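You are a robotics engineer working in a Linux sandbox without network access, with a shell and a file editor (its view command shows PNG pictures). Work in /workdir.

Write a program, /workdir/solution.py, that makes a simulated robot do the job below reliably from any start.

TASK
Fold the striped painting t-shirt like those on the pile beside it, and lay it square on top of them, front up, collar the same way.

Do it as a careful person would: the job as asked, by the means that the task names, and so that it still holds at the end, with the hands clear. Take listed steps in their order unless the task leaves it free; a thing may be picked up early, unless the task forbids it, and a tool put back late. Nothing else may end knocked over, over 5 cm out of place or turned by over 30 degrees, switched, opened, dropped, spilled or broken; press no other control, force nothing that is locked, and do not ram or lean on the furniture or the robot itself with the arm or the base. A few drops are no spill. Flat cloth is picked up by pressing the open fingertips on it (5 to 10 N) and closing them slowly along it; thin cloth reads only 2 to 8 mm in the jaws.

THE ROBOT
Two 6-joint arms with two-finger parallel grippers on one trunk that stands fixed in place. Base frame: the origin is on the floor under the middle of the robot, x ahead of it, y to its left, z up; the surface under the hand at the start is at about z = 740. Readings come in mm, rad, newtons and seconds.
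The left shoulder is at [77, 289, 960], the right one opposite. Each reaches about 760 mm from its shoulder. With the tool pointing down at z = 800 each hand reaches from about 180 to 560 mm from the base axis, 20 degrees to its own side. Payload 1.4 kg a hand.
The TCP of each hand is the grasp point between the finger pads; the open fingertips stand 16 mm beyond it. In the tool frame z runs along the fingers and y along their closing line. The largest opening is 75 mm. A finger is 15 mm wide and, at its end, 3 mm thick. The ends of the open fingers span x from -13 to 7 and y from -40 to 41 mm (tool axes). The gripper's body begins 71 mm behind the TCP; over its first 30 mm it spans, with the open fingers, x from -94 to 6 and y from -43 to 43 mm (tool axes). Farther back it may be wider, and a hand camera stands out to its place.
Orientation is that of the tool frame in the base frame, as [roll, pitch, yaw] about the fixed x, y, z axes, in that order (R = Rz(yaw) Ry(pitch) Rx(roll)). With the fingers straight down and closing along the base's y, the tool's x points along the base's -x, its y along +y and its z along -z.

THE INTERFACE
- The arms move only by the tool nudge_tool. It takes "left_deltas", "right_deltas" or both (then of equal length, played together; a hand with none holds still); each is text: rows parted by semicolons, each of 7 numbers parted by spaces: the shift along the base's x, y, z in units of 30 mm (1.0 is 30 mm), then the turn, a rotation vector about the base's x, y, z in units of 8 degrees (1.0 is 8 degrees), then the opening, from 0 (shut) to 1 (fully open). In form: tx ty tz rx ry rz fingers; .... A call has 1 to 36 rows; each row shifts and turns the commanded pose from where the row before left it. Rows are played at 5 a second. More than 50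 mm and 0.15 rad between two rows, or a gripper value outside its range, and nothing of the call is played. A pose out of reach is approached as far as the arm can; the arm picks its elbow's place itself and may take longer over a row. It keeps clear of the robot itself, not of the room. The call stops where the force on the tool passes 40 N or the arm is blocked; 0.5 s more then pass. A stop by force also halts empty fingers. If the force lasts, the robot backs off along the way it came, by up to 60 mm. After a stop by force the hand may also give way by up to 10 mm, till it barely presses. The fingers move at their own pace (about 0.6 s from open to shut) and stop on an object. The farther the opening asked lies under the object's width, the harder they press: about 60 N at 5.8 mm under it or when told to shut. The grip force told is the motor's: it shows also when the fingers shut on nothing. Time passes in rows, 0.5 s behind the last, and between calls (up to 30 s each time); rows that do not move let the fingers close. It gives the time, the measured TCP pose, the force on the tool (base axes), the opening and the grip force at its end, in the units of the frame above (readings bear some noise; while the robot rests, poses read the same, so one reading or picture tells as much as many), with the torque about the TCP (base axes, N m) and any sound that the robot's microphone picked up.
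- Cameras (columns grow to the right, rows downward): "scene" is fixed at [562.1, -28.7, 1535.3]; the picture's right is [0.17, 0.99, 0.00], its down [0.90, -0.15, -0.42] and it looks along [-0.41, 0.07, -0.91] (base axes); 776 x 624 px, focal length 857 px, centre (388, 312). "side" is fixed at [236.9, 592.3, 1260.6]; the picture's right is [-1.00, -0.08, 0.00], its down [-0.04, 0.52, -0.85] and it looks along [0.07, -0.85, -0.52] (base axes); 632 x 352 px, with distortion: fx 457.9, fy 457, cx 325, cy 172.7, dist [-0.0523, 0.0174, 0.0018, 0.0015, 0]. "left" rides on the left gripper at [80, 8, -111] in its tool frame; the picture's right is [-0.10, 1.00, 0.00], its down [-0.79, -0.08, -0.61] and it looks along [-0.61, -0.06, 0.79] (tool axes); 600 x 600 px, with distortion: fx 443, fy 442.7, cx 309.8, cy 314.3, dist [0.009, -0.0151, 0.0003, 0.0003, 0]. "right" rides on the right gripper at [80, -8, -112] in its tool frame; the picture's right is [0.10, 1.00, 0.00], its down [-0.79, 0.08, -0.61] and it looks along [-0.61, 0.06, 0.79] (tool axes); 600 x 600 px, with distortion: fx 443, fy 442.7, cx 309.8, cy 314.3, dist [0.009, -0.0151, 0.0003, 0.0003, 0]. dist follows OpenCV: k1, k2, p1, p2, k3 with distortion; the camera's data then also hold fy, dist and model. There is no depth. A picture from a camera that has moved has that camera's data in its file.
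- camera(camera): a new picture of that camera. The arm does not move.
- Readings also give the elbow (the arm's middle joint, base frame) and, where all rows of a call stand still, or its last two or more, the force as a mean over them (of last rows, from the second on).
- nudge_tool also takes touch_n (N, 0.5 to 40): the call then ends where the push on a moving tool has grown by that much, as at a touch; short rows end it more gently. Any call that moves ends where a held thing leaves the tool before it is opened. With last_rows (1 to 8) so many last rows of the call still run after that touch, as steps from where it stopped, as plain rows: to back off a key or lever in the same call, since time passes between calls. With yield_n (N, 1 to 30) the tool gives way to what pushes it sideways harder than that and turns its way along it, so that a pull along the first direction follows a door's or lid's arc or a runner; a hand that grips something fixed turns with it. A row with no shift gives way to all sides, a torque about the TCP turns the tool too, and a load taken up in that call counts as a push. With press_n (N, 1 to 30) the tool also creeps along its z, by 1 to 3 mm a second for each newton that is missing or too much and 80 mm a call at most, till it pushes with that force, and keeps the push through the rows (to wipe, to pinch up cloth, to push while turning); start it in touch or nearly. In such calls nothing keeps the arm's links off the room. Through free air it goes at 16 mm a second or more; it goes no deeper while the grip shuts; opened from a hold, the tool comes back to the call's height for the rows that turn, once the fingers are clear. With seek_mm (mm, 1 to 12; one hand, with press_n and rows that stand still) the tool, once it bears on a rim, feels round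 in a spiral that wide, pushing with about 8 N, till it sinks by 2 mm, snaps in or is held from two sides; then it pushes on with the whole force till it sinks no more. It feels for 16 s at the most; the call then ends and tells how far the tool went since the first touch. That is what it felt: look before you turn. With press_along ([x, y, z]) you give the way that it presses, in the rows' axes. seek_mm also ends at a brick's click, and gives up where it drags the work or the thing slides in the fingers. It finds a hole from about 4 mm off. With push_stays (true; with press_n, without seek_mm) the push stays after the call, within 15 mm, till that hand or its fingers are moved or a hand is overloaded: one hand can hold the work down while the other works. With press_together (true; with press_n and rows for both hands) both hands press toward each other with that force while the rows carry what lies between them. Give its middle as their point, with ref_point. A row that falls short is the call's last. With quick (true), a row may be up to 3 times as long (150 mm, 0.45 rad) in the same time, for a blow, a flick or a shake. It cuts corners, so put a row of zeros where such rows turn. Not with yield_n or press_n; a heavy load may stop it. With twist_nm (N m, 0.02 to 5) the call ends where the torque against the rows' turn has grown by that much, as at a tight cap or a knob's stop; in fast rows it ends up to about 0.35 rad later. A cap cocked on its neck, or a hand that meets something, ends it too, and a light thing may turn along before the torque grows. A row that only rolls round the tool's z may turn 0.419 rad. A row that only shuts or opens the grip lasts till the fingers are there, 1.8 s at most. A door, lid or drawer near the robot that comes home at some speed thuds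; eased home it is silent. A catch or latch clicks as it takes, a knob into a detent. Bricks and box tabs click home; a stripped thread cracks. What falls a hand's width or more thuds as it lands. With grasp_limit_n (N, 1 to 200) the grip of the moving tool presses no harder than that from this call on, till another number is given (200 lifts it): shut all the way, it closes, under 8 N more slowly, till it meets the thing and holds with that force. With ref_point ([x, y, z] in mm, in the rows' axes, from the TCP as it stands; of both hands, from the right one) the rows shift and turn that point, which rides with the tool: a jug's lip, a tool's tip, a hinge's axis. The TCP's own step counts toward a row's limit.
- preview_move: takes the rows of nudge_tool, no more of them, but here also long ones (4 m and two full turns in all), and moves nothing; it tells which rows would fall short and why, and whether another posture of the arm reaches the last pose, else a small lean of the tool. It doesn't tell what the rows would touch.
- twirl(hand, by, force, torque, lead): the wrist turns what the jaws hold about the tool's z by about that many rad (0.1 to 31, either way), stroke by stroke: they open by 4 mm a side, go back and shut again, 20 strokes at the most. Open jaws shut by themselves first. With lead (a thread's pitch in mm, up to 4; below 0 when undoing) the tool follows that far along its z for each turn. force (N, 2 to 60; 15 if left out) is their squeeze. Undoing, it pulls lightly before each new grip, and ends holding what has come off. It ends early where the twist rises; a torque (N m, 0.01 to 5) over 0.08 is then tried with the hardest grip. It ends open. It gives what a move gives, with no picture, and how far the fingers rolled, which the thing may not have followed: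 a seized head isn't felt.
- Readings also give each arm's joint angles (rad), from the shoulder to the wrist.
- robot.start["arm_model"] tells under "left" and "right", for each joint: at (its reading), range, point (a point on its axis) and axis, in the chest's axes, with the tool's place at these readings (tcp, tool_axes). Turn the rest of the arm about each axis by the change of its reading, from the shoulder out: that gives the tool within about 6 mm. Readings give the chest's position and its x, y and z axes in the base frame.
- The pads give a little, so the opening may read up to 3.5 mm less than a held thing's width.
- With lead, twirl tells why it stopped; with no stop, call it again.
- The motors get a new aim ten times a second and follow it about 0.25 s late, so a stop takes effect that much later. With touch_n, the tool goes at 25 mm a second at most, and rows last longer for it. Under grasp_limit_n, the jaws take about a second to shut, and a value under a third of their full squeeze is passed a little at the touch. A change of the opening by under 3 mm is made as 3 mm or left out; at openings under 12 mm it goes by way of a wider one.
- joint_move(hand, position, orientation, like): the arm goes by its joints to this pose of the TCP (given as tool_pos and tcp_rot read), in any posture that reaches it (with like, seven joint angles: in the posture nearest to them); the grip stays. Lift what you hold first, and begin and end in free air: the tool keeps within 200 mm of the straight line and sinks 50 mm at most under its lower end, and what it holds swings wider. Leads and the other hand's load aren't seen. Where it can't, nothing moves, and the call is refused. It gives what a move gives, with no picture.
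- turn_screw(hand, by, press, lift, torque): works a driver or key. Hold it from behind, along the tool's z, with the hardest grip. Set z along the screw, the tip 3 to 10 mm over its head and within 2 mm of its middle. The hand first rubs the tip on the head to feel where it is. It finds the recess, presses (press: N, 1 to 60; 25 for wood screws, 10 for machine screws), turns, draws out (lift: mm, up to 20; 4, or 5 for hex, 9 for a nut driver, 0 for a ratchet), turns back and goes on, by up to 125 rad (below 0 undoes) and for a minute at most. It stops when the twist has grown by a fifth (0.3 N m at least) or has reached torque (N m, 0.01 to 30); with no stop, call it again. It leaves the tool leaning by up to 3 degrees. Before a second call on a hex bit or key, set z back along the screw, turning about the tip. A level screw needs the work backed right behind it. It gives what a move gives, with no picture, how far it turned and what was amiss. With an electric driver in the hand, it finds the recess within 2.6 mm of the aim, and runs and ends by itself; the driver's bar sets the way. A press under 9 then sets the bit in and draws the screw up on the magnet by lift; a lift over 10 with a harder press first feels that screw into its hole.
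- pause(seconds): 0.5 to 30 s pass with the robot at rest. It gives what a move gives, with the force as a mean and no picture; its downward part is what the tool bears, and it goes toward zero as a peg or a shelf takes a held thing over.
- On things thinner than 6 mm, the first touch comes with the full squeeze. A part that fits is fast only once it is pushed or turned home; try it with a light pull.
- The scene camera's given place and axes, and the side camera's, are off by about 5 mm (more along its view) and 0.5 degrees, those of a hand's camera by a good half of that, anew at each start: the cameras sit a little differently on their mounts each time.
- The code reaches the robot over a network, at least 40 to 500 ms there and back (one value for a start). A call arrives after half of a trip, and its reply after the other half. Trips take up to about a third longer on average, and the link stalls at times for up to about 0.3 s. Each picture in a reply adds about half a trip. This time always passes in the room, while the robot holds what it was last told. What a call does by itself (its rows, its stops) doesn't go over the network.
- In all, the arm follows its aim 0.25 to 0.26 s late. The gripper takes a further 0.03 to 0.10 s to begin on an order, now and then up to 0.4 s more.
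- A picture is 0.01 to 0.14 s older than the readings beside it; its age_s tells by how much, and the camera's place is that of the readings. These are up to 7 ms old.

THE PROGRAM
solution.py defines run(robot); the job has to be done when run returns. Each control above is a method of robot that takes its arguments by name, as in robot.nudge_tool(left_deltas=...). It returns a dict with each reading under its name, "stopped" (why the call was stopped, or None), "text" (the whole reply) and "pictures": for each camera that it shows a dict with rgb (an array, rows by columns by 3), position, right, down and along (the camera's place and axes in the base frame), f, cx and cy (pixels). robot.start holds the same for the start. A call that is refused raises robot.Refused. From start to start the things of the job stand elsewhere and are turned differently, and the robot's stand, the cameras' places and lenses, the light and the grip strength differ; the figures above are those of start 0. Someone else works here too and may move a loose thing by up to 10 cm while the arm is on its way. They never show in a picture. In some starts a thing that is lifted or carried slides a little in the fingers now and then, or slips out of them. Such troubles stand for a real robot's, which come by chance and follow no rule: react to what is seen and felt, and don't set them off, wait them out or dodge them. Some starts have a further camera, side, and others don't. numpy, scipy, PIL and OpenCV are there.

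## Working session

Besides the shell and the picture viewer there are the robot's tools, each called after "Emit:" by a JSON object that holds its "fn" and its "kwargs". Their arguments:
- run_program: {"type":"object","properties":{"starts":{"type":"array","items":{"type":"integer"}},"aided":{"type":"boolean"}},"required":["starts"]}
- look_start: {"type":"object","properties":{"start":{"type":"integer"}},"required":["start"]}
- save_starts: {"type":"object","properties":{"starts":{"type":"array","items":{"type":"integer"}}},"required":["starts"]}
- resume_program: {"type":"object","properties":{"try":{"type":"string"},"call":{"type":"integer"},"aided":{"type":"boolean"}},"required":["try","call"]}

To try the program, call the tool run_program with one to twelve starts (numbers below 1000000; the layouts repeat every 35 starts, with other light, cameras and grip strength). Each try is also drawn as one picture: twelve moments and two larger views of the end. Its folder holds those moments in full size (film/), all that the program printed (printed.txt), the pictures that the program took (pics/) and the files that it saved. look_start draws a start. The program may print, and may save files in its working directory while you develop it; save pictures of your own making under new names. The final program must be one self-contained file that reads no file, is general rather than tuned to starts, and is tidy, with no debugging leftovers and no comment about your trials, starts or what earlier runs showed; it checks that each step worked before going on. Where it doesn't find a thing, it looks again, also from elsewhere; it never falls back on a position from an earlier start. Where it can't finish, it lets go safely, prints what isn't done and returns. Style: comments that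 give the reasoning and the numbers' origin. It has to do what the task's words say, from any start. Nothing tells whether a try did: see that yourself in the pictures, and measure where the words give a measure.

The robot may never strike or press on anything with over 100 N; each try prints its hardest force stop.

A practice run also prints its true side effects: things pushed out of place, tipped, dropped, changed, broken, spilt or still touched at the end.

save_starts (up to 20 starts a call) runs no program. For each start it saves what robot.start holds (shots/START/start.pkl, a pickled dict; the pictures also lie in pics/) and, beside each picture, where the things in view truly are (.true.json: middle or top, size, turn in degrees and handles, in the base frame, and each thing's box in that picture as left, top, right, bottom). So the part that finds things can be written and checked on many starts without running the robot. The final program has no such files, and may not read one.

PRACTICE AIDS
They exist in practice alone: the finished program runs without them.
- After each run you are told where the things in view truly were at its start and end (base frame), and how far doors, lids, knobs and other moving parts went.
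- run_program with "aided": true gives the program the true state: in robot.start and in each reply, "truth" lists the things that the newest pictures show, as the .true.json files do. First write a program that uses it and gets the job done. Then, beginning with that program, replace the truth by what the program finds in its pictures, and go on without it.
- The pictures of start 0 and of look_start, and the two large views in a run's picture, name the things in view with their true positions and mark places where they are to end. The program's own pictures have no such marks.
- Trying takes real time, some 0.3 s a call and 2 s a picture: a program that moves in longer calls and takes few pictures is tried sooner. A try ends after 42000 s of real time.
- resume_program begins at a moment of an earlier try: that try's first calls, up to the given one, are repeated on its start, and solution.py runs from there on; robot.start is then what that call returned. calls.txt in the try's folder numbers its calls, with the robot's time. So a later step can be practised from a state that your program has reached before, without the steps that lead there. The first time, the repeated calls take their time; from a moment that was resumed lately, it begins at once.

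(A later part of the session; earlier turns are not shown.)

View /tmp/a.png

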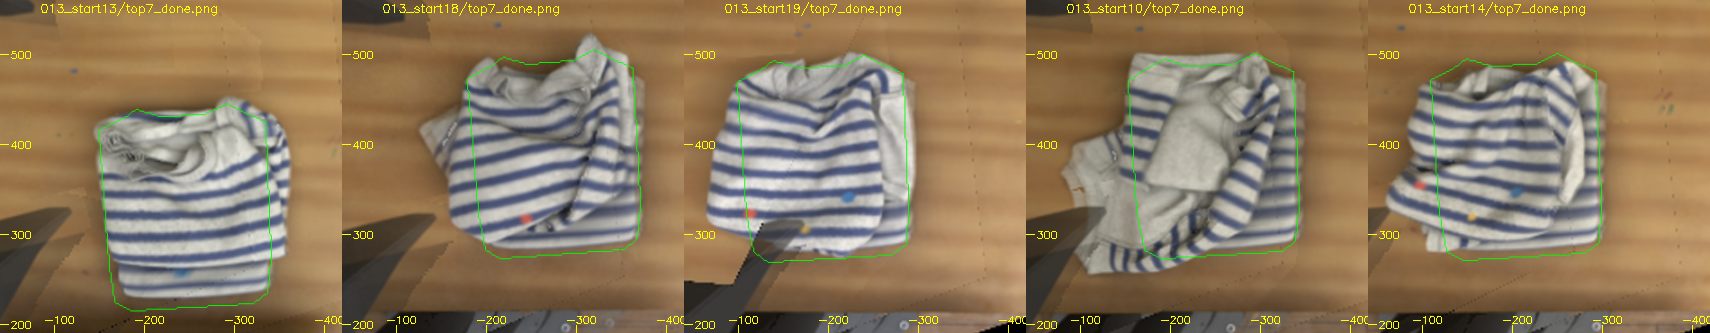

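```bash
cd /workdir && ls && ls dev
```

```text
dev
pics
runs
shots
solution.py
start0
a3.py
a3_012.py
b2.py
base.py
blank.png
build.sh
build3.sh
crop.py
dry.py
dry3.py
e1.py
e2.py
e3.py
e4.py
e5.py
e6.py
e7.py
e8.py
e9.py
f1.py
f2.py
fitcol.py
fitcol2.py
fitk.py
handerr.py
handerr2.py
k2.py
kin.py
m1.png
m2.png
mont.py
ortho.py
picat.py
reach.py
s3.py
s3_012.py
survey.py
tpl.png
tv3.py
zreg.py
```

```bash
cd /workdir && cat dev/a3.py
```

```text
import cv2
import numpy as np
from scipy.linalg import block_diag
from scipy.spatial.transform import Rotation
import os, time, pickle                                                                 #DEV
np.set_printoptions(suppress=True, precision=1, linewidth=200)                          #DEV
SID = int(os.getcwd().split('start')[-1].split('_')[0]) if 'start' in os.getcwd() else -1   #DEV
def log(*a):                                                                            #DEV
    with open('log.txt', 'a') as f: print(*a, file=f)                                   #DEV

# Units: mm, degrees and newtons. Whatever comes in pairs is in the order left, right.
HANDS = ("left", "right")
LEFT, RIGHT, BOTH = 0, 1, slice(None)
TABLE = 740.0       # height of the table top, from the robot's description
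TIP = 16.0          # the fingertips stand this far beyond the TCP
OPEN = 75.0         # largest opening of the jaws
UP = np.array([0.0, 0.0, 1.0])


class Trouble(Exception):
    """A step did not work out; the message says what is wrong."""


def heading(angle):
    """Level unit vector at this angle from the base's x axis."""
    return np.array([np.cos(np.radians(angle)), np.sin(np.radians(angle))])


def angle_of(vector):
    return np.degrees(np.arctan2(vector[..., 1], vector[..., 0]))


def at(xy, z):
    """Level points lifted to the height z."""
    xy = np.asarray(xy, float)[..., :2]
    return np.concatenate([xy, np.broadcast_to(z, xy.shape[:-1])[..., None]], -1)


def dot(a, b):
    return (a * b).sum(-1, keepdims=True)


def unit(vector):
    return vector / np.sqrt(dot(vector, vector))


def spin(vector):
    """Rotation matrices for an array of rotation vectors (rad)."""
    matrices = Rotation.from_rotvec(np.reshape(vector, (-1, 3))).as_matrix()
    return matrices.reshape(np.shape(vector) + (3,))


# --------------------------------------------------------------------------------------
# A model of the arms, to choose hand orientations that reach and that keep clear
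# --------------------------------------------------------------------------------------

# The state of a hand is a row of eight numbers. With yaw, pitch and roll at 0 the fingers
# point down and close along y. Pitch swings them forward, keeping the closing line level.
XYZ, ANGLES, GAP, PRESS = slice(0, 3), slice(3, 6), 6, 7
FINGERS_DOWN = np.diag([-1.0, 1.0, -1.0])

# Link lengths and joint ranges are those of robot.start["arm_model"].
BASES = np.array([[60.0, 300.0, 960.0], [60.0, -300.0, 960.0]])
UPPER_ARM, FOREARM = 264.0, 252.2
STIFFNESS = np.array([75, 70, 70, 20, 20, 10.0])  # N m/rad, measured by pressing on the table

# Balls (x, y, z, radius; tool axes) round the fingers, the gripper's body and its camera.
TOOL_BALLS = np.array([
    [-3, 0, 8, 22], [-15, 0, -25, 30], [-10, 28, -50, 22], [-10, -28, -50, 22],
    [-12, 22, -85, 24], [-12, -22, -85, 24], [-76, 22, -85, 24], [-76, -22, -85, 24],
    [-44, 0, -125, 34], [35, 0, -125, 10], [86, 0, -118, 24]], float)
RADII = np.r_[TOOL_BALLS[:, 3], 38, 36, 44, 38, 36, 40, 56, 47, 42]   # then up the arm
STAND_FRONT, STAND_TOP = 155.0, 850.0    # edge of the platform that carries the arms


def tool_axes(angles):
    """Rotation matrices of the tool for an array of (yaw, pitch, roll)."""
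    yaw, pitch, roll = np.reshape(angles, (-1, 3)).T
    turned = Rotation.from_euler("yxz", np.c_[-pitch, roll, yaw], degrees=True).as_matrix()
    return (turned @ FINGERS_DOWN).reshape(np.shape(angles) + (3,))


def posture(tcp, axes):
    """Inverse kinematics of both arms: a point on each joint's axis, those axes, and how
    far the joints stay inside their ranges (rad)."""
    x, z = axes[..., 0], axes[..., 2]
    wrist = tcp - 166 * z - 44 * x
    out = unit((wrist - BASES) * [1, 1, 0])
    across = np.cross(UP, out)
    link = unit(z - dot(z, across) * across)
    wrist_axis = np.cross(link, across)
    shoulder, fore = BASES + 20 * out, wrist - 74 * link

    def tilt(vector):
        return np.arctan2(dot(vector, out), vector[..., 2:])

    span = np.sqrt(dot(fore - shoulder, fore - shoulder))
    cosine = (UPPER_ARM ** 2 + span ** 2 - FOREARM ** 2) / (2 * UPPER_ARM * span)
    q2 = tilt(fore - shoulder) - np.arccos(np.clip(cosine, -1, 1))
    elbow = shoulder + UPPER_ARM * (np.sin(q2) * out + np.cos(q2) * UP)
    q3 = (tilt(fore - elbow) - q2 + 1.243) % (2 * np.pi) - 1
    q4 = (tilt(link) - q2 - q3 + np.pi) % (2 * np.pi) - np.pi
    q5 = np.arcsin(dot(z, across))
    q6 = np.arctan2(dot(np.cross(wrist_axis, x), z), -dot(wrist_axis, x))
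    slack = np.concatenate([2.0 - q2, q2 + 1.5, 2.85 - q3, 1.54 - abs(q4), 1.5 - abs(q5),
                            2.06 - abs(q6), (505 - span) / 100], -1)
    points = np.stack([BASES + 0 * out, shoulder, elbow, fore, wrist, wrist], -2)
    return points, np.stack([UP + 0 * out, across, across, across, wrist_axis, z], -2), slack


def levers_of(tcp, axes):
    """The joints' axes, and how far the TCP moves (mm/rad) as each of them turns."""
    points, joint_axes, _ = posture(tcp, axes)
    return joint_axes, np.cross(joint_axes, tcp[..., None, :] - points)


# Each joint stands a little off its reading. The TCP is still read well in front of its own
# shoulder, and the worse the more the posture differs from this one.
HOME_LEVERS = levers_of(np.array([[430.0, 280, 850], [430.0, -280, 850]]),
                        np.array([FINGERS_DOWN] * 2))[1]


class Arms:
    """Plays paths of both hands, given as true fingertip places."""

    def __init__(self, robot):
        self.robot = robot
        self.reading = robot.start
        # What the readings miss, for each hand: six joint offsets (rad), a shift in base
        # axes, and a shift of the camera on its mount. They are found from pictures.
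        self.errors = np.zeros((2, 12))
        self.resume(self.widths())

    def measured(self):
        """TCPs and tool axes as the motors tell them."""
        tcp = np.array([self.reading[hand + "_tool_pos"] for hand in HANDS], float)
        angles = [self.reading[hand + "_tcp_rot"] for hand in HANDS]
        return tcp, Rotation.from_euler("xyz", angles).as_matrix()

    def widths(self):
        return np.array([self.reading[hand + "_width"] for hand in HANDS])

    def misreading(self, joint_axes, levers):
        """True less read turn and TCP. Pictures tell little of a plain shift in height."""
        offsets = self.errors[:, :6, None]
        shift = (offsets * (levers - HOME_LEVERS)).sum(-2) + at(self.errors[:, 6:9], 0)
        return (offsets * joint_axes).sum(-2), shift

    def pose(self):
        """True fingertip places and tool axes."""
        tcp, axes = self.measured()
        turn, shift = self.misreading(*levers_of(tcp, axes))
        axes = spin(turn) @ axes
        return tcp + shift + TIP * axes[..., 2], axes

    def resume(self, gaps):
        """Go on from where the hands are, as the robot does at the start and after a stop."""
        self.sent = self.measured()
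        tips, axes = self.pose()
        pitch, roll, yaw = Rotation.from_matrix(axes @ FINGERS_DOWN).as_euler("yxz", degrees=True).T
        self.state = np.c_[tips, yaw, -pitch, roll, np.clip(gaps, 0, OPEN), [0, 0]]

    def command(self, states):
        """The poses to ask for. The joints are springs, so a push on the table is made by
        asking for the pose that they will give way from under just that force."""
        axes = tool_axes(states[..., ANGLES])
        tcp = states[..., XYZ] - TIP * axes[..., 2]
        joint_axes, levers = levers_of(tcp, axes)
        turn, shift = self.misreading(joint_axes, levers)
        tip_levers = levers + np.cross(joint_axes, TIP * axes[..., None, :, 2])
        give = -tip_levers[..., 2:] / 1000 * states[..., PRESS, None, None] / STIFFNESS[:, None]
        return (tcp - shift + (give * levers).sum(-2),
                spin((give * joint_axes).sum(-2) - turn) @ axes)

    def clearances(self, states):
        """Room to spare (mm) at the joint limits, the platform, the table and between the arms."""
        tcp, axes = self.command(states)
        points, joint_axes, slack = posture(tcp, axes)
        shoulder, elbow, fore, wrist = (points[..., k, :] for k in (1, 2, 3, 4))
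        bulge = np.cross(unit(fore - elbow), joint_axes[..., 1, :])   # the forearm is bowed
        links = [wrist, wrist + 66 * joint_axes[..., 4, :], fore]
        links += [fore + k * ((elbow - fore) / 4 + 15 * bulge) for k in (1, 2, 3)]
        links += [elbow + k * (shoulder - elbow) / 4 for k in (0, 1, 2)]
        tool = tcp[..., None, :] + TOOL_BALLS[:, :3] @ np.swapaxes(axes, -1, -2)
        balls = np.concatenate([tool, np.stack(links, -2)], -2)
        apart = balls[..., LEFT, :, None, :] - balls[..., RIGHT, None, :, :]
        between = (np.sqrt((apart ** 2).sum(-1)) - RADII[:, None] - RADII).min(-1)
        ahead, above = balls[..., :14, 0] - STAND_FRONT, balls[..., :14, 2] - STAND_TOP
        stand = np.where((ahead > 0) & (above > 0), np.hypot(ahead, above),
                         np.maximum(ahead, above)) - RADII[:14]
        upward = tool_axes(states[..., ANGLES])[..., 2, :]
        table = (states[..., 2:3] - TABLE + upward @ (TOOL_BALLS[4:, :3] - TIP * UP).T
                 - TOOL_BALLS[4:, 3])
        flat = states.shape[:-2] + (-1,)
        return 100 * slack.reshape(flat), stand.reshape(flat), table.reshape(flat), between

    def ease(self, path, tied=True, spare=0):
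        """Turn the hands along a path as little and as smoothly as reach and clearance
        allow (Gauss-Newton). Near the table the closing line is kept level."""
        count = len(path)
        low = (path[..., 2] < TABLE + 20) & (path[..., GAP] > 0) | (path[..., PRESS] > 0)
        weights = np.where(low[..., None], [10.0, 1.0, 400.0], 1.0)
        steps = (np.eye(count) - np.eye(count, k=-1))[0 if tied else 1:]
        stay = np.diag(weights.ravel()) + np.kron(steps.T @ steps, np.eye(6)) * (6 if tied else 1e4)
        probes = np.r_[np.zeros((1, 6)), np.eye(6) / 2].reshape(7, 1, 2, 3)

        def shortfalls(changes, parting):
            trial = np.repeat(path[None], len(changes), 0)
            trial[..., ANGLES] += changes
            rooms = zip(self.clearances(trial), (8, 12 + spare, 14, 16 + spare), (14, 7, 7, parting))
            return np.concatenate([weight * np.maximum(margin - room, 0)
                                   for room, margin, weight in rooms], -1)

        change = np.zeros(count * 6)
        # Reach comes first: the arms are parted only once both have a sensible posture.
        for parting in (0, 0, 0, 0.5, 1, 2) + (4,) * 14:
            lack = shortfalls(change.reshape(count, 2, 3) + probes, parting)
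            slope = (2 * (lack[1:] - lack[0])).transpose(1, 0, 2)
            normal = stay + block_diag(*(slope @ slope.transpose(0, 2, 1)))
            step = np.linalg.solve(normal, stay @ change + (slope @ lack[0, ..., None]).ravel())
            trials = change - np.outer([1, 0.5, 0.2, 0.05], np.clip(step, -15, 15))
            costs = (shortfalls(trials.reshape(-1, count, 2, 3), parting) ** 2).sum((1, 2))
            change = trials[np.argmin(costs + (trials @ stay * trials).sum(1))]
        eased = path.copy()
        eased[..., ANGLES] += change.reshape(count, 2, 3)
        return eased

    def plan(self, goals):
        """States, one for each row, from the present one through the goals."""
        path = [self.state]
        for goal, step, rows in goals:
            way = np.nan_to_num(goal - path[-1])
            rows = max(rows, np.linalg.norm(way[:, XYZ], axis=1).max() / step,
                       np.linalg.norm(way[:, ANGLES], axis=1).max() / 8)
            rows = int(np.ceil(rows))
            path += list(path[-1] + way * np.linspace(1 / rows, 1, rows)[:, None, None])
        return np.array(path[1:])

    def rows_for(self, path, split=True):
        """A path as rows of nudge_tool: (row, hand, 7 numbers)."""
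        rows = []
        tcp, axes = self.sent
        for goal_tcp, goal_axes, gap in zip(*self.command(path), path[..., GAP]):
            shift = goal_tcp - tcp
            turn = Rotation.from_matrix(goal_axes @ np.swapaxes(axes, 1, 2)).as_rotvec()
            # A row may be 50 mm and 0.15 rad long; its units are 30 mm and 8 degrees.
            parts = 1 + split * int(max(np.linalg.norm(shift, axis=1).max() / 49.5,
                                        np.linalg.norm(turn, axis=1).max() / 0.148))
            rows += [np.c_[shift / 30 / parts, np.degrees(turn) / 8 / parts,
                           np.clip(gap / OPEN, 0, 1)]] * parts
            tcp, axes = goal_tcp, goal_axes
        return np.array(rows)

    def move(self, *goals, tag=''):
        """Go through the goals. Where room is tight the robot's own preview has the last
        word, and the path is eased again with more to spare if it objects."""
        for spare in (0, 10, 22):
            path = self.ease(self.plan(goals), spare=spare)
            _, stand, _, between = self.clearances(path)
            if min(stand.min(), between.min()) > 35:
                break
            sparse = self.rows_for(path[::-1 - len(path) // 36][::-1], split=False)
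            text = self.robot.preview_move(**as_text(sparse))["text"]
            if "fall short" not in text:
                break
            log('   PREVIEW', spare, text[:400])                                         #DEV
        rooms = [r.min(-1) for r in self.clearances(path)]                               #DEV
        bad = any(r.min() < m for r, m in zip(rooms, (2, 3, 5, 8)))                      #DEV
        log('!!' if bad else '..', tag, 'slack/stand/table/gap', np.array([r.min() for r in rooms]).round(), 'rows', [int(r.argmin()) for r in rooms], 'of', len(path), 'end', path[-1][:, :6].round().ravel())  #DEV
        rows = self.rows_for(path)
        for first in range(0, len(rows), 36):
            part = rows[first:first + 36]
            t0 = time.time()                                                             #DEV
            self.reading = self.robot.nudge_tool(**as_text(part))
            r = self.reading; ex = [l for l in r['text'].split('\n') if l and not l.startswith(('time_s', 'left_', 'right_', 'chest', 'left joints', 'right joints', 'stops so'))]  #DEV
            log('[%s] rows %d t=%.1f real %.0f' % (tag, len(part), r['time_s'], time.time() - t0), r['stopped'] or '', ex or '')   #DEV
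            if self.reading["stopped"] or "out of reach" in self.reading["text"]:
                self.resume(part[-1, :, GAP] * OPEN)
                log('     tips', self.pose()[0].ravel(), 'w', self.widths())                #DEV
                raise Trouble("a move was stopped: %s" % (self.reading["stopped"] or "out of reach"))
        self.sent, self.state = self.command(path[-1]), path[-1]
        log('     off', (self.pose()[0] - self.state[:, XYZ]).ravel(), 'F', r['left_contact_force'], r['right_contact_force'], 'w', self.widths())   #DEV


def as_text(rows):
    return {hand + "_deltas": ";".join(" ".join("%.4f" % x for x in row) for row in rows[:, k])
            for k, hand in enumerate(HANDS)}


def aim(tip=None, yaw=None, pitch=None, roll=None, gap=None, press=None, hand=BOTH,
        step=45.0, rows=1):
    """A goal for Arms.move. What is left out stays as it is. Step is the way of one row."""
    goal = np.full((2, 8), np.nan)
    for column, value in zip((XYZ, 3, 4, 5, GAP, PRESS), (tip, yaw, pitch, roll, gap, press)):
        if value is not None:
            goal[hand, column] = value
    return goal, step, rows
```

```bash
cd /workdir && cat dev/s3.py
```

```text
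# --------------------------------------------------------------------------------------
# Seeing: the hand cameras tell bare table from cloth
# --------------------------------------------------------------------------------------

# Half of the flat shirt's outline, as measured in pictures: (way from the hem to the
# collar, way from the middle line). Hem corner, armpit, cuff, shoulder seam, collar.
HALF_SHIRT = [(0, 166), (264, 167), (248, 205), (336, 260), (346, 252), (408, 143),
              (438, 66), (451, 54), (436, 25)]
# The same for a folded one, from its middle, in parts of its length and width.
HALF_FOLDED = [(-0.49, 0.37), (-0.44, 0.455), (-0.26, 0.485), (0.40, 0.497), (0.46, 0.35),
               (0.50, 0.275), (0.455, 0.13)]
SHIRT, FOLDED = (np.array(half + [(a, -b) for a, b in half[::-1]], float)
                 for half in (HALF_SHIRT, HALF_FOLDED))
PILE_TOP = TABLE + 42       # two folded shirts of 21 mm
PILE_RIM = TABLE + 28       # the height at which the upper one is widest

CELL, CORNER = 2.0, np.array([130.0, -720.0])     # the map of the table
GRID = CORNER + CELL * np.moveaxis(np.mgrid[:330, :630], 0, -1)

# Usual sizes of a hand's errors (see Arms.errors); the wrist joints are the least exact.
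ERROR_SIZES = np.r_[np.radians([0.7, 0.6, 0.6, 1.7, 1.3, 2.0]), 2.5, 2.5, 3.0, 2.5, 2.5, 2.5]


def disc(size):
    return cv2.getStructuringElement(cv2.MORPH_ELLIPSE, (size, size))


def placed(outline, pose):
    """An outline, or one point of it, laid on the table at the pose (x, y, angle)."""
    return pose[:2] + np.asarray(outline) @ np.array([heading(pose[2]), heading(pose[2] + 90)])


class View:
    """A picture of a hand's camera, each pixel marked cloth (1), table (-1) or unknown (0)."""

    def __init__(self, hand, picture, tcps, axes, width):
        self.hand, self.tcp, self.axes = hand, tcps[hand], axes[hand]
        joint_axes, levers = levers_of(tcps, axes)
        self.joint_axes, self.levers = joint_axes[hand], (levers - HOME_LEVERS)[hand]
        self.offset = np.array(picture["position"], float) - self.tcp
        self.frame = np.array([picture[key] for key in ("right", "down", "along")], float)
        self.lens = (np.array([[picture["f"], 0, picture["cx"]],
                               [0, picture.get("fy", picture["f"]), picture["cy"]], [0, 0, 1.0]]),
                     np.array(picture.get("dist", [0] * 5), float))
        rgb = cv2.GaussianBlur(np.asarray(picture["rgb"])[..., :3].astype(np.float32), (0, 0), 1.2)
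        light = rgb.sum(2)
        warmth = (rgb[..., 0] - rgb[..., 2]) / (light + 1)
        free = ~self.own_gripper(light.shape, width)
        # Wood has a warmth of 0.2 to 0.35, the grey cloth about 0, its stripes less. Each
        # camera has its own cast, so the limit is put half way between the two it sees.
        wood = free & (warmth > 0.16)
        wood_warmth, wood_light = ((np.median(warmth[wood]), np.median(light[wood]))
                                   if wood.sum() > 2000 else (0.27, 0.8 * np.median(light[free])))
        grey = free & (light > 0.9 * wood_light) & (warmth < wood_warmth - 0.13)
        grey_warmth = np.median(warmth[grey]) if grey.sum() > 2000 else wood_warmth - 0.26
        wood = warmth > (wood_warmth + grey_warmth) / 2
        self.stripes = free & (warmth < grey_warmth - 0.14) & (light > 0.25 * wood_light)
        # The robot is as grey as the cloth, but much darker.
        cloth = ~wood & ((light > 0.6 * wood_light) | self.stripes)
        wood &= light > 0.15 * wood_light
        self.rgb = rgb                                                                   #DEV
        self.marks = (cloth.astype(np.float32) - wood) * free

    def rays(self, pixels):
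        """Directions (camera axes) of an array of (column, row)."""
        flat = cv2.undistortPoints(np.float32(pixels).reshape(-1, 1, 2), *self.lens)[:, 0]
        return np.c_[flat, np.ones(len(flat))]

    def own_gripper(self, shape, width):
        """Pixels that may show the hand itself: its outline in the plane of the fingers."""
        rows, columns = np.mgrid[:shape[0]:4, :shape[1]:4]
        rays = self.rays(np.dstack([columns, rows])) @ self.frame @ self.axes
        eye = self.offset @ self.axes
        _, y, z = (eye + rays * (-eye[0] / np.minimum(rays[:, :1], -0.01))).T
        finger = (z < 42) & (abs(abs(y) - width / 2 - 5) < np.interp(z, [-50, 0, 42], [38, 17, 11]))
        hidden = (finger | (z < -50)).reshape(rows.shape)
        return np.kron(hidden, np.ones((4, 4), bool))[:shape[0], :shape[1]]

    def camera(self, errors):
        """The camera's true place and axes."""
        offsets, shift, mount = np.split(errors[self.hand], [6, 9])
        turn, tcp = spin(offsets @ self.joint_axes), self.tcp + offsets @ self.levers + shift
        return tcp + turn @ (self.offset + self.axes @ mount), self.frame @ turn.T

    def edge_rays(self):
        """Rays through some hundred pixels where cloth borders on table."""
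        table = cv2.morphologyEx(np.uint8(self.marks < 0), cv2.MORPH_OPEN, disc(5))
        cloth = cv2.morphologyEx(np.uint8(self.marks > 0), cv2.MORPH_CLOSE, disc(5))
        known = cv2.erode(cv2.morphologyEx(table | cloth, cv2.MORPH_CLOSE, disc(5)), disc(9))
        rows, columns = np.nonzero(cv2.morphologyEx(table, cv2.MORPH_GRADIENT, disc(3)) & known)
        picked = np.random.default_rng(0).permutation(len(rows))[:300]
        return self.rays(np.c_[columns, rows][picked]) if len(picked) else np.zeros((0, 3))

    def on_level(self, rays, errors, z):
        place, frame = self.camera(errors)
        rays = rays @ frame
        return (place + rays * (z - place[2]) / np.minimum(rays[:, 2:], -0.05))[:, :2]

    def from_above(self, image, errors, z):
        """An image of this view drawn on the map, as if all of it lay at the height z."""
        place, frame = self.camera(errors)
        x, y, depth = np.moveaxis(np.float32((at(GRID, z) - place) @ frame.T), -1, 0)
        x, y = x / np.maximum(depth, 1), y / np.maximum(depth, 1)
        (matrix, (k1, k2, *_)), radius = self.lens, x * x + y * y
        scale = np.where((depth > 1) & (radius < 1.2), 1 + radius * (k1 + radius * k2), 1e4)
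        return cv2.remap(np.float32(image), np.float32(matrix[0, 2] + matrix[0, 0] * x * scale),
                         np.float32(matrix[1, 2] + matrix[1, 1] * y * scale), cv2.INTER_LINEAR)


def table_map(views, errors, z):
    """Marks of the map's cells at the height z. A cell through which a view sees the table
    is empty: that takes off what a thick edge hides. Views flatter than 45 degrees are
    inexact, so they only fill the gaps."""
    def merged(marks):
        return np.float32(np.where(marks.min(0) < -0.01, -1, marks.max(0) > 0.01))

    marks = np.array([view.from_above(view.marks, errors, z) for view in views])
    eyes = [view.camera(errors)[0] for view in views]
    steep = merged(marks * [np.linalg.norm(GRID - eye[:2], axis=2) < eye[2] - z for eye in eyes])
    return np.where(steep != 0, steep, merged(marks))


def search(marks, outline, angles):
    """The pose at which an outline fits the map best, to about a centimetre."""
    coarse, cell = cv2.resize(marks, None, fx=1 / 3, fy=1 / 3, interpolation=cv2.INTER_AREA), 3 * CELL
    middle = outline.mean(0)
    half = int(np.linalg.norm(outline - middle, axis=1).max() / cell) + 6
    coarse = np.pad(coarse, half)
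    best = (-np.inf, None)
    for angle in angles:
        corners = placed(outline - middle, np.array([0, 0, angle])) / cell + half
        inside = cv2.fillPoly(np.zeros((2 * half + 1,) * 2, np.float32),
                              [np.int32(np.round(corners[:, ::-1]))], 1)
        scores = cv2.matchTemplate(coarse, 2 * inside - cv2.dilate(inside, disc(9)), cv2.TM_CCORR)
        centre = CORNER + CELL + cell * np.array(np.unravel_index(scores.argmax(), scores.shape))
        if scores.max() > best[0]:
            best = (scores.max(), np.r_[placed(-middle, np.r_[centre, angle]), angle])
    return best[1]


def off_outline(points, outline):
    """Distance of points from an outline that runs clockwise; below 0 inside."""
    sides = np.roll(outline, -1, 0) - outline
    away = points[:, None] - outline
    away = away - sides * np.clip(dot(away, sides) / dot(sides, sides), 0, 1)
    nearest = dot(away, away)[..., 0].argmin(1)
    away, sides = away[np.arange(len(points)), nearest], sides[nearest]
    return np.hypot(*away.T) * np.sign(sides[:, 0] * away[:, 1] - sides[:, 1] * away[:, 0])


def robust_fit(misses, guess, usual, sizes):
    """Gauss-Newton on misses(x) (mm), heeding ever less those that are far off. x is
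    expected to lie within about its sizes of its usual value."""
    x = np.array(guess, float)
    for limit in (30, 20, 14, 10, 7, 5, 4, 3, 3, 3, 3):
        miss = misses(x)
        slopes = np.array([misses(x + step) - miss for step in np.diag(sizes / 200)]).T * 200
        # Neighbouring edge pixels share their errors, so each counts as 4 mm uncertain.
        weights = 1 / (1 + (miss / limit) ** 2) ** 2 / max(4, limit) ** 2
        normal = slopes.T @ (slopes * weights[:, None]) + np.eye(len(x))
        x -= sizes * np.linalg.solve(normal, slopes.T @ (weights * miss) + (x - usual) / sizes)
    return x


def fit_shirt(views, pose, errors):
    """The flat shirt's pose and both hands' errors, from its outline in all the views."""
    rays = [view.edge_rays() for view in views]

    def misses(x):
        points = [view.on_level(ray, x[3:].reshape(2, -1), TABLE + 2) for view, ray in zip(views, rays)]
        return off_outline(np.concatenate(points), placed(SHIRT, x[:3]))

    x = robust_fit(misses, np.r_[pose, errors.ravel()], np.r_[pose, 0 * errors.ravel()],
                   np.r_[50, 50, 20, ERROR_SIZES, ERROR_SIZES])
    return x[:3], x[3:].reshape(2, -1)


def fit_pile(views, errors, marks):
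    """Middle, angle, length and width of the pile. Its size is first taken as half the
    shirt's length by a little over half its width."""
    size = np.array([228.0, 188.0])
    guess = np.r_[search(marks, FOLDED * size, range(-180, 180, 6)), size]
    points = np.concatenate([view.on_level(view.edge_rays(), errors, PILE_RIM) for view in views])
    points = points[abs(off_outline(points, placed(FOLDED * size, guess))) < 30]
    return robust_fit(lambda x: off_outline(points, placed(FOLDED * x[3:], x)), guess, guess,
                      np.array([50, 50, 20, 5, 5.0]))


def filled(outline):
    """The map's cells inside an outline."""
    corners = np.int32(np.round((outline - CORNER) / CELL * 8))[:, ::-1]
    return cv2.fillPoly(np.zeros(GRID.shape[:2], np.uint8), [corners], 1, shift=3)


def agreement(marks, region):
    """In bands 6 to 16 mm inside and outside a region's edge: the share of the cells that
    are known, and the share of these that show cloth inside and table outside."""
    inner = cv2.erode(region, disc(7)) - cv2.erode(region, disc(17))
    outer = cv2.dilate(region, disc(17)) - cv2.dilate(region, disc(7))
    votes = np.r_[marks[inner > 0], -marks[outer > 0]]
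    return (votes != 0).mean(), ((votes > 0).sum() + 100) / ((votes != 0).sum() + 100)


def cloth_region(marks, seed):
    """The piece of cloth at the seed point, without specks and with its paint spots filled."""
    cloth = cv2.morphologyEx(np.uint8(marks > 0), cv2.MORPH_CLOSE, disc(3))
    outlines = cv2.findContours(cv2.morphologyEx(cloth, cv2.MORPH_OPEN, disc(3)),
                                cv2.RETR_EXTERNAL, cv2.CHAIN_APPROX_SIMPLE)[0]
    cell = tuple(float(k) for k in (seed - CORNER)[::-1] / CELL)
    best = max(outlines, key=lambda outline: cv2.pointPolygonTest(outline, cell, True), default=None)
    return cv2.drawContours(0 * cloth, [best], 0, 1, -1) if best is not None else 0 * cloth



class Shape:
    """The partly folded shirt from above. Its own axes go by the first fold, its far edge:
    across, away from the robot, and along, to the left."""

    def __init__(self, region):
        points = GRID[region > 0]
        ys = np.arange(points[:, 1].min() + 45, points[:, 1].max() - 45, 8)
        far = [points[abs(points[:, 1] - y) < 3, 0].max() for y in ys]
        self.angle = -np.degrees(np.arctan(np.polyfit(ys, far, 1)[0]))
        self.axes = np.array([heading(self.angle), heading(self.angle + 90)])
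        self.across, self.along = self.axes
        self.points = points @ self.axes.T
        self.ends = np.array([self.points[:, 1].min(), self.points[:, 1].max()])

    def sides(self, along):
        """The near and the far edge at this place along the shirt."""
        across = self.points[abs(self.points[:, 1] - along) < 12, 0]
        return np.array([across.min(), across.max()])

    def corners(self, end):
        """The near and the far corner at the right (0) or left (1) end, in its own axes.
        Corners are rounded, so the side is taken 60 mm and the end 14 mm away from them."""
        outward = 2 * end - 1
        sides = self.sides(self.ends[end] - 60 * outward)
        return np.c_[sides, [outward * (outward * self.points[abs(self.points[:, 0] - x) < 5, 1]).max()
                             for x in sides + [14, -14]]]
```

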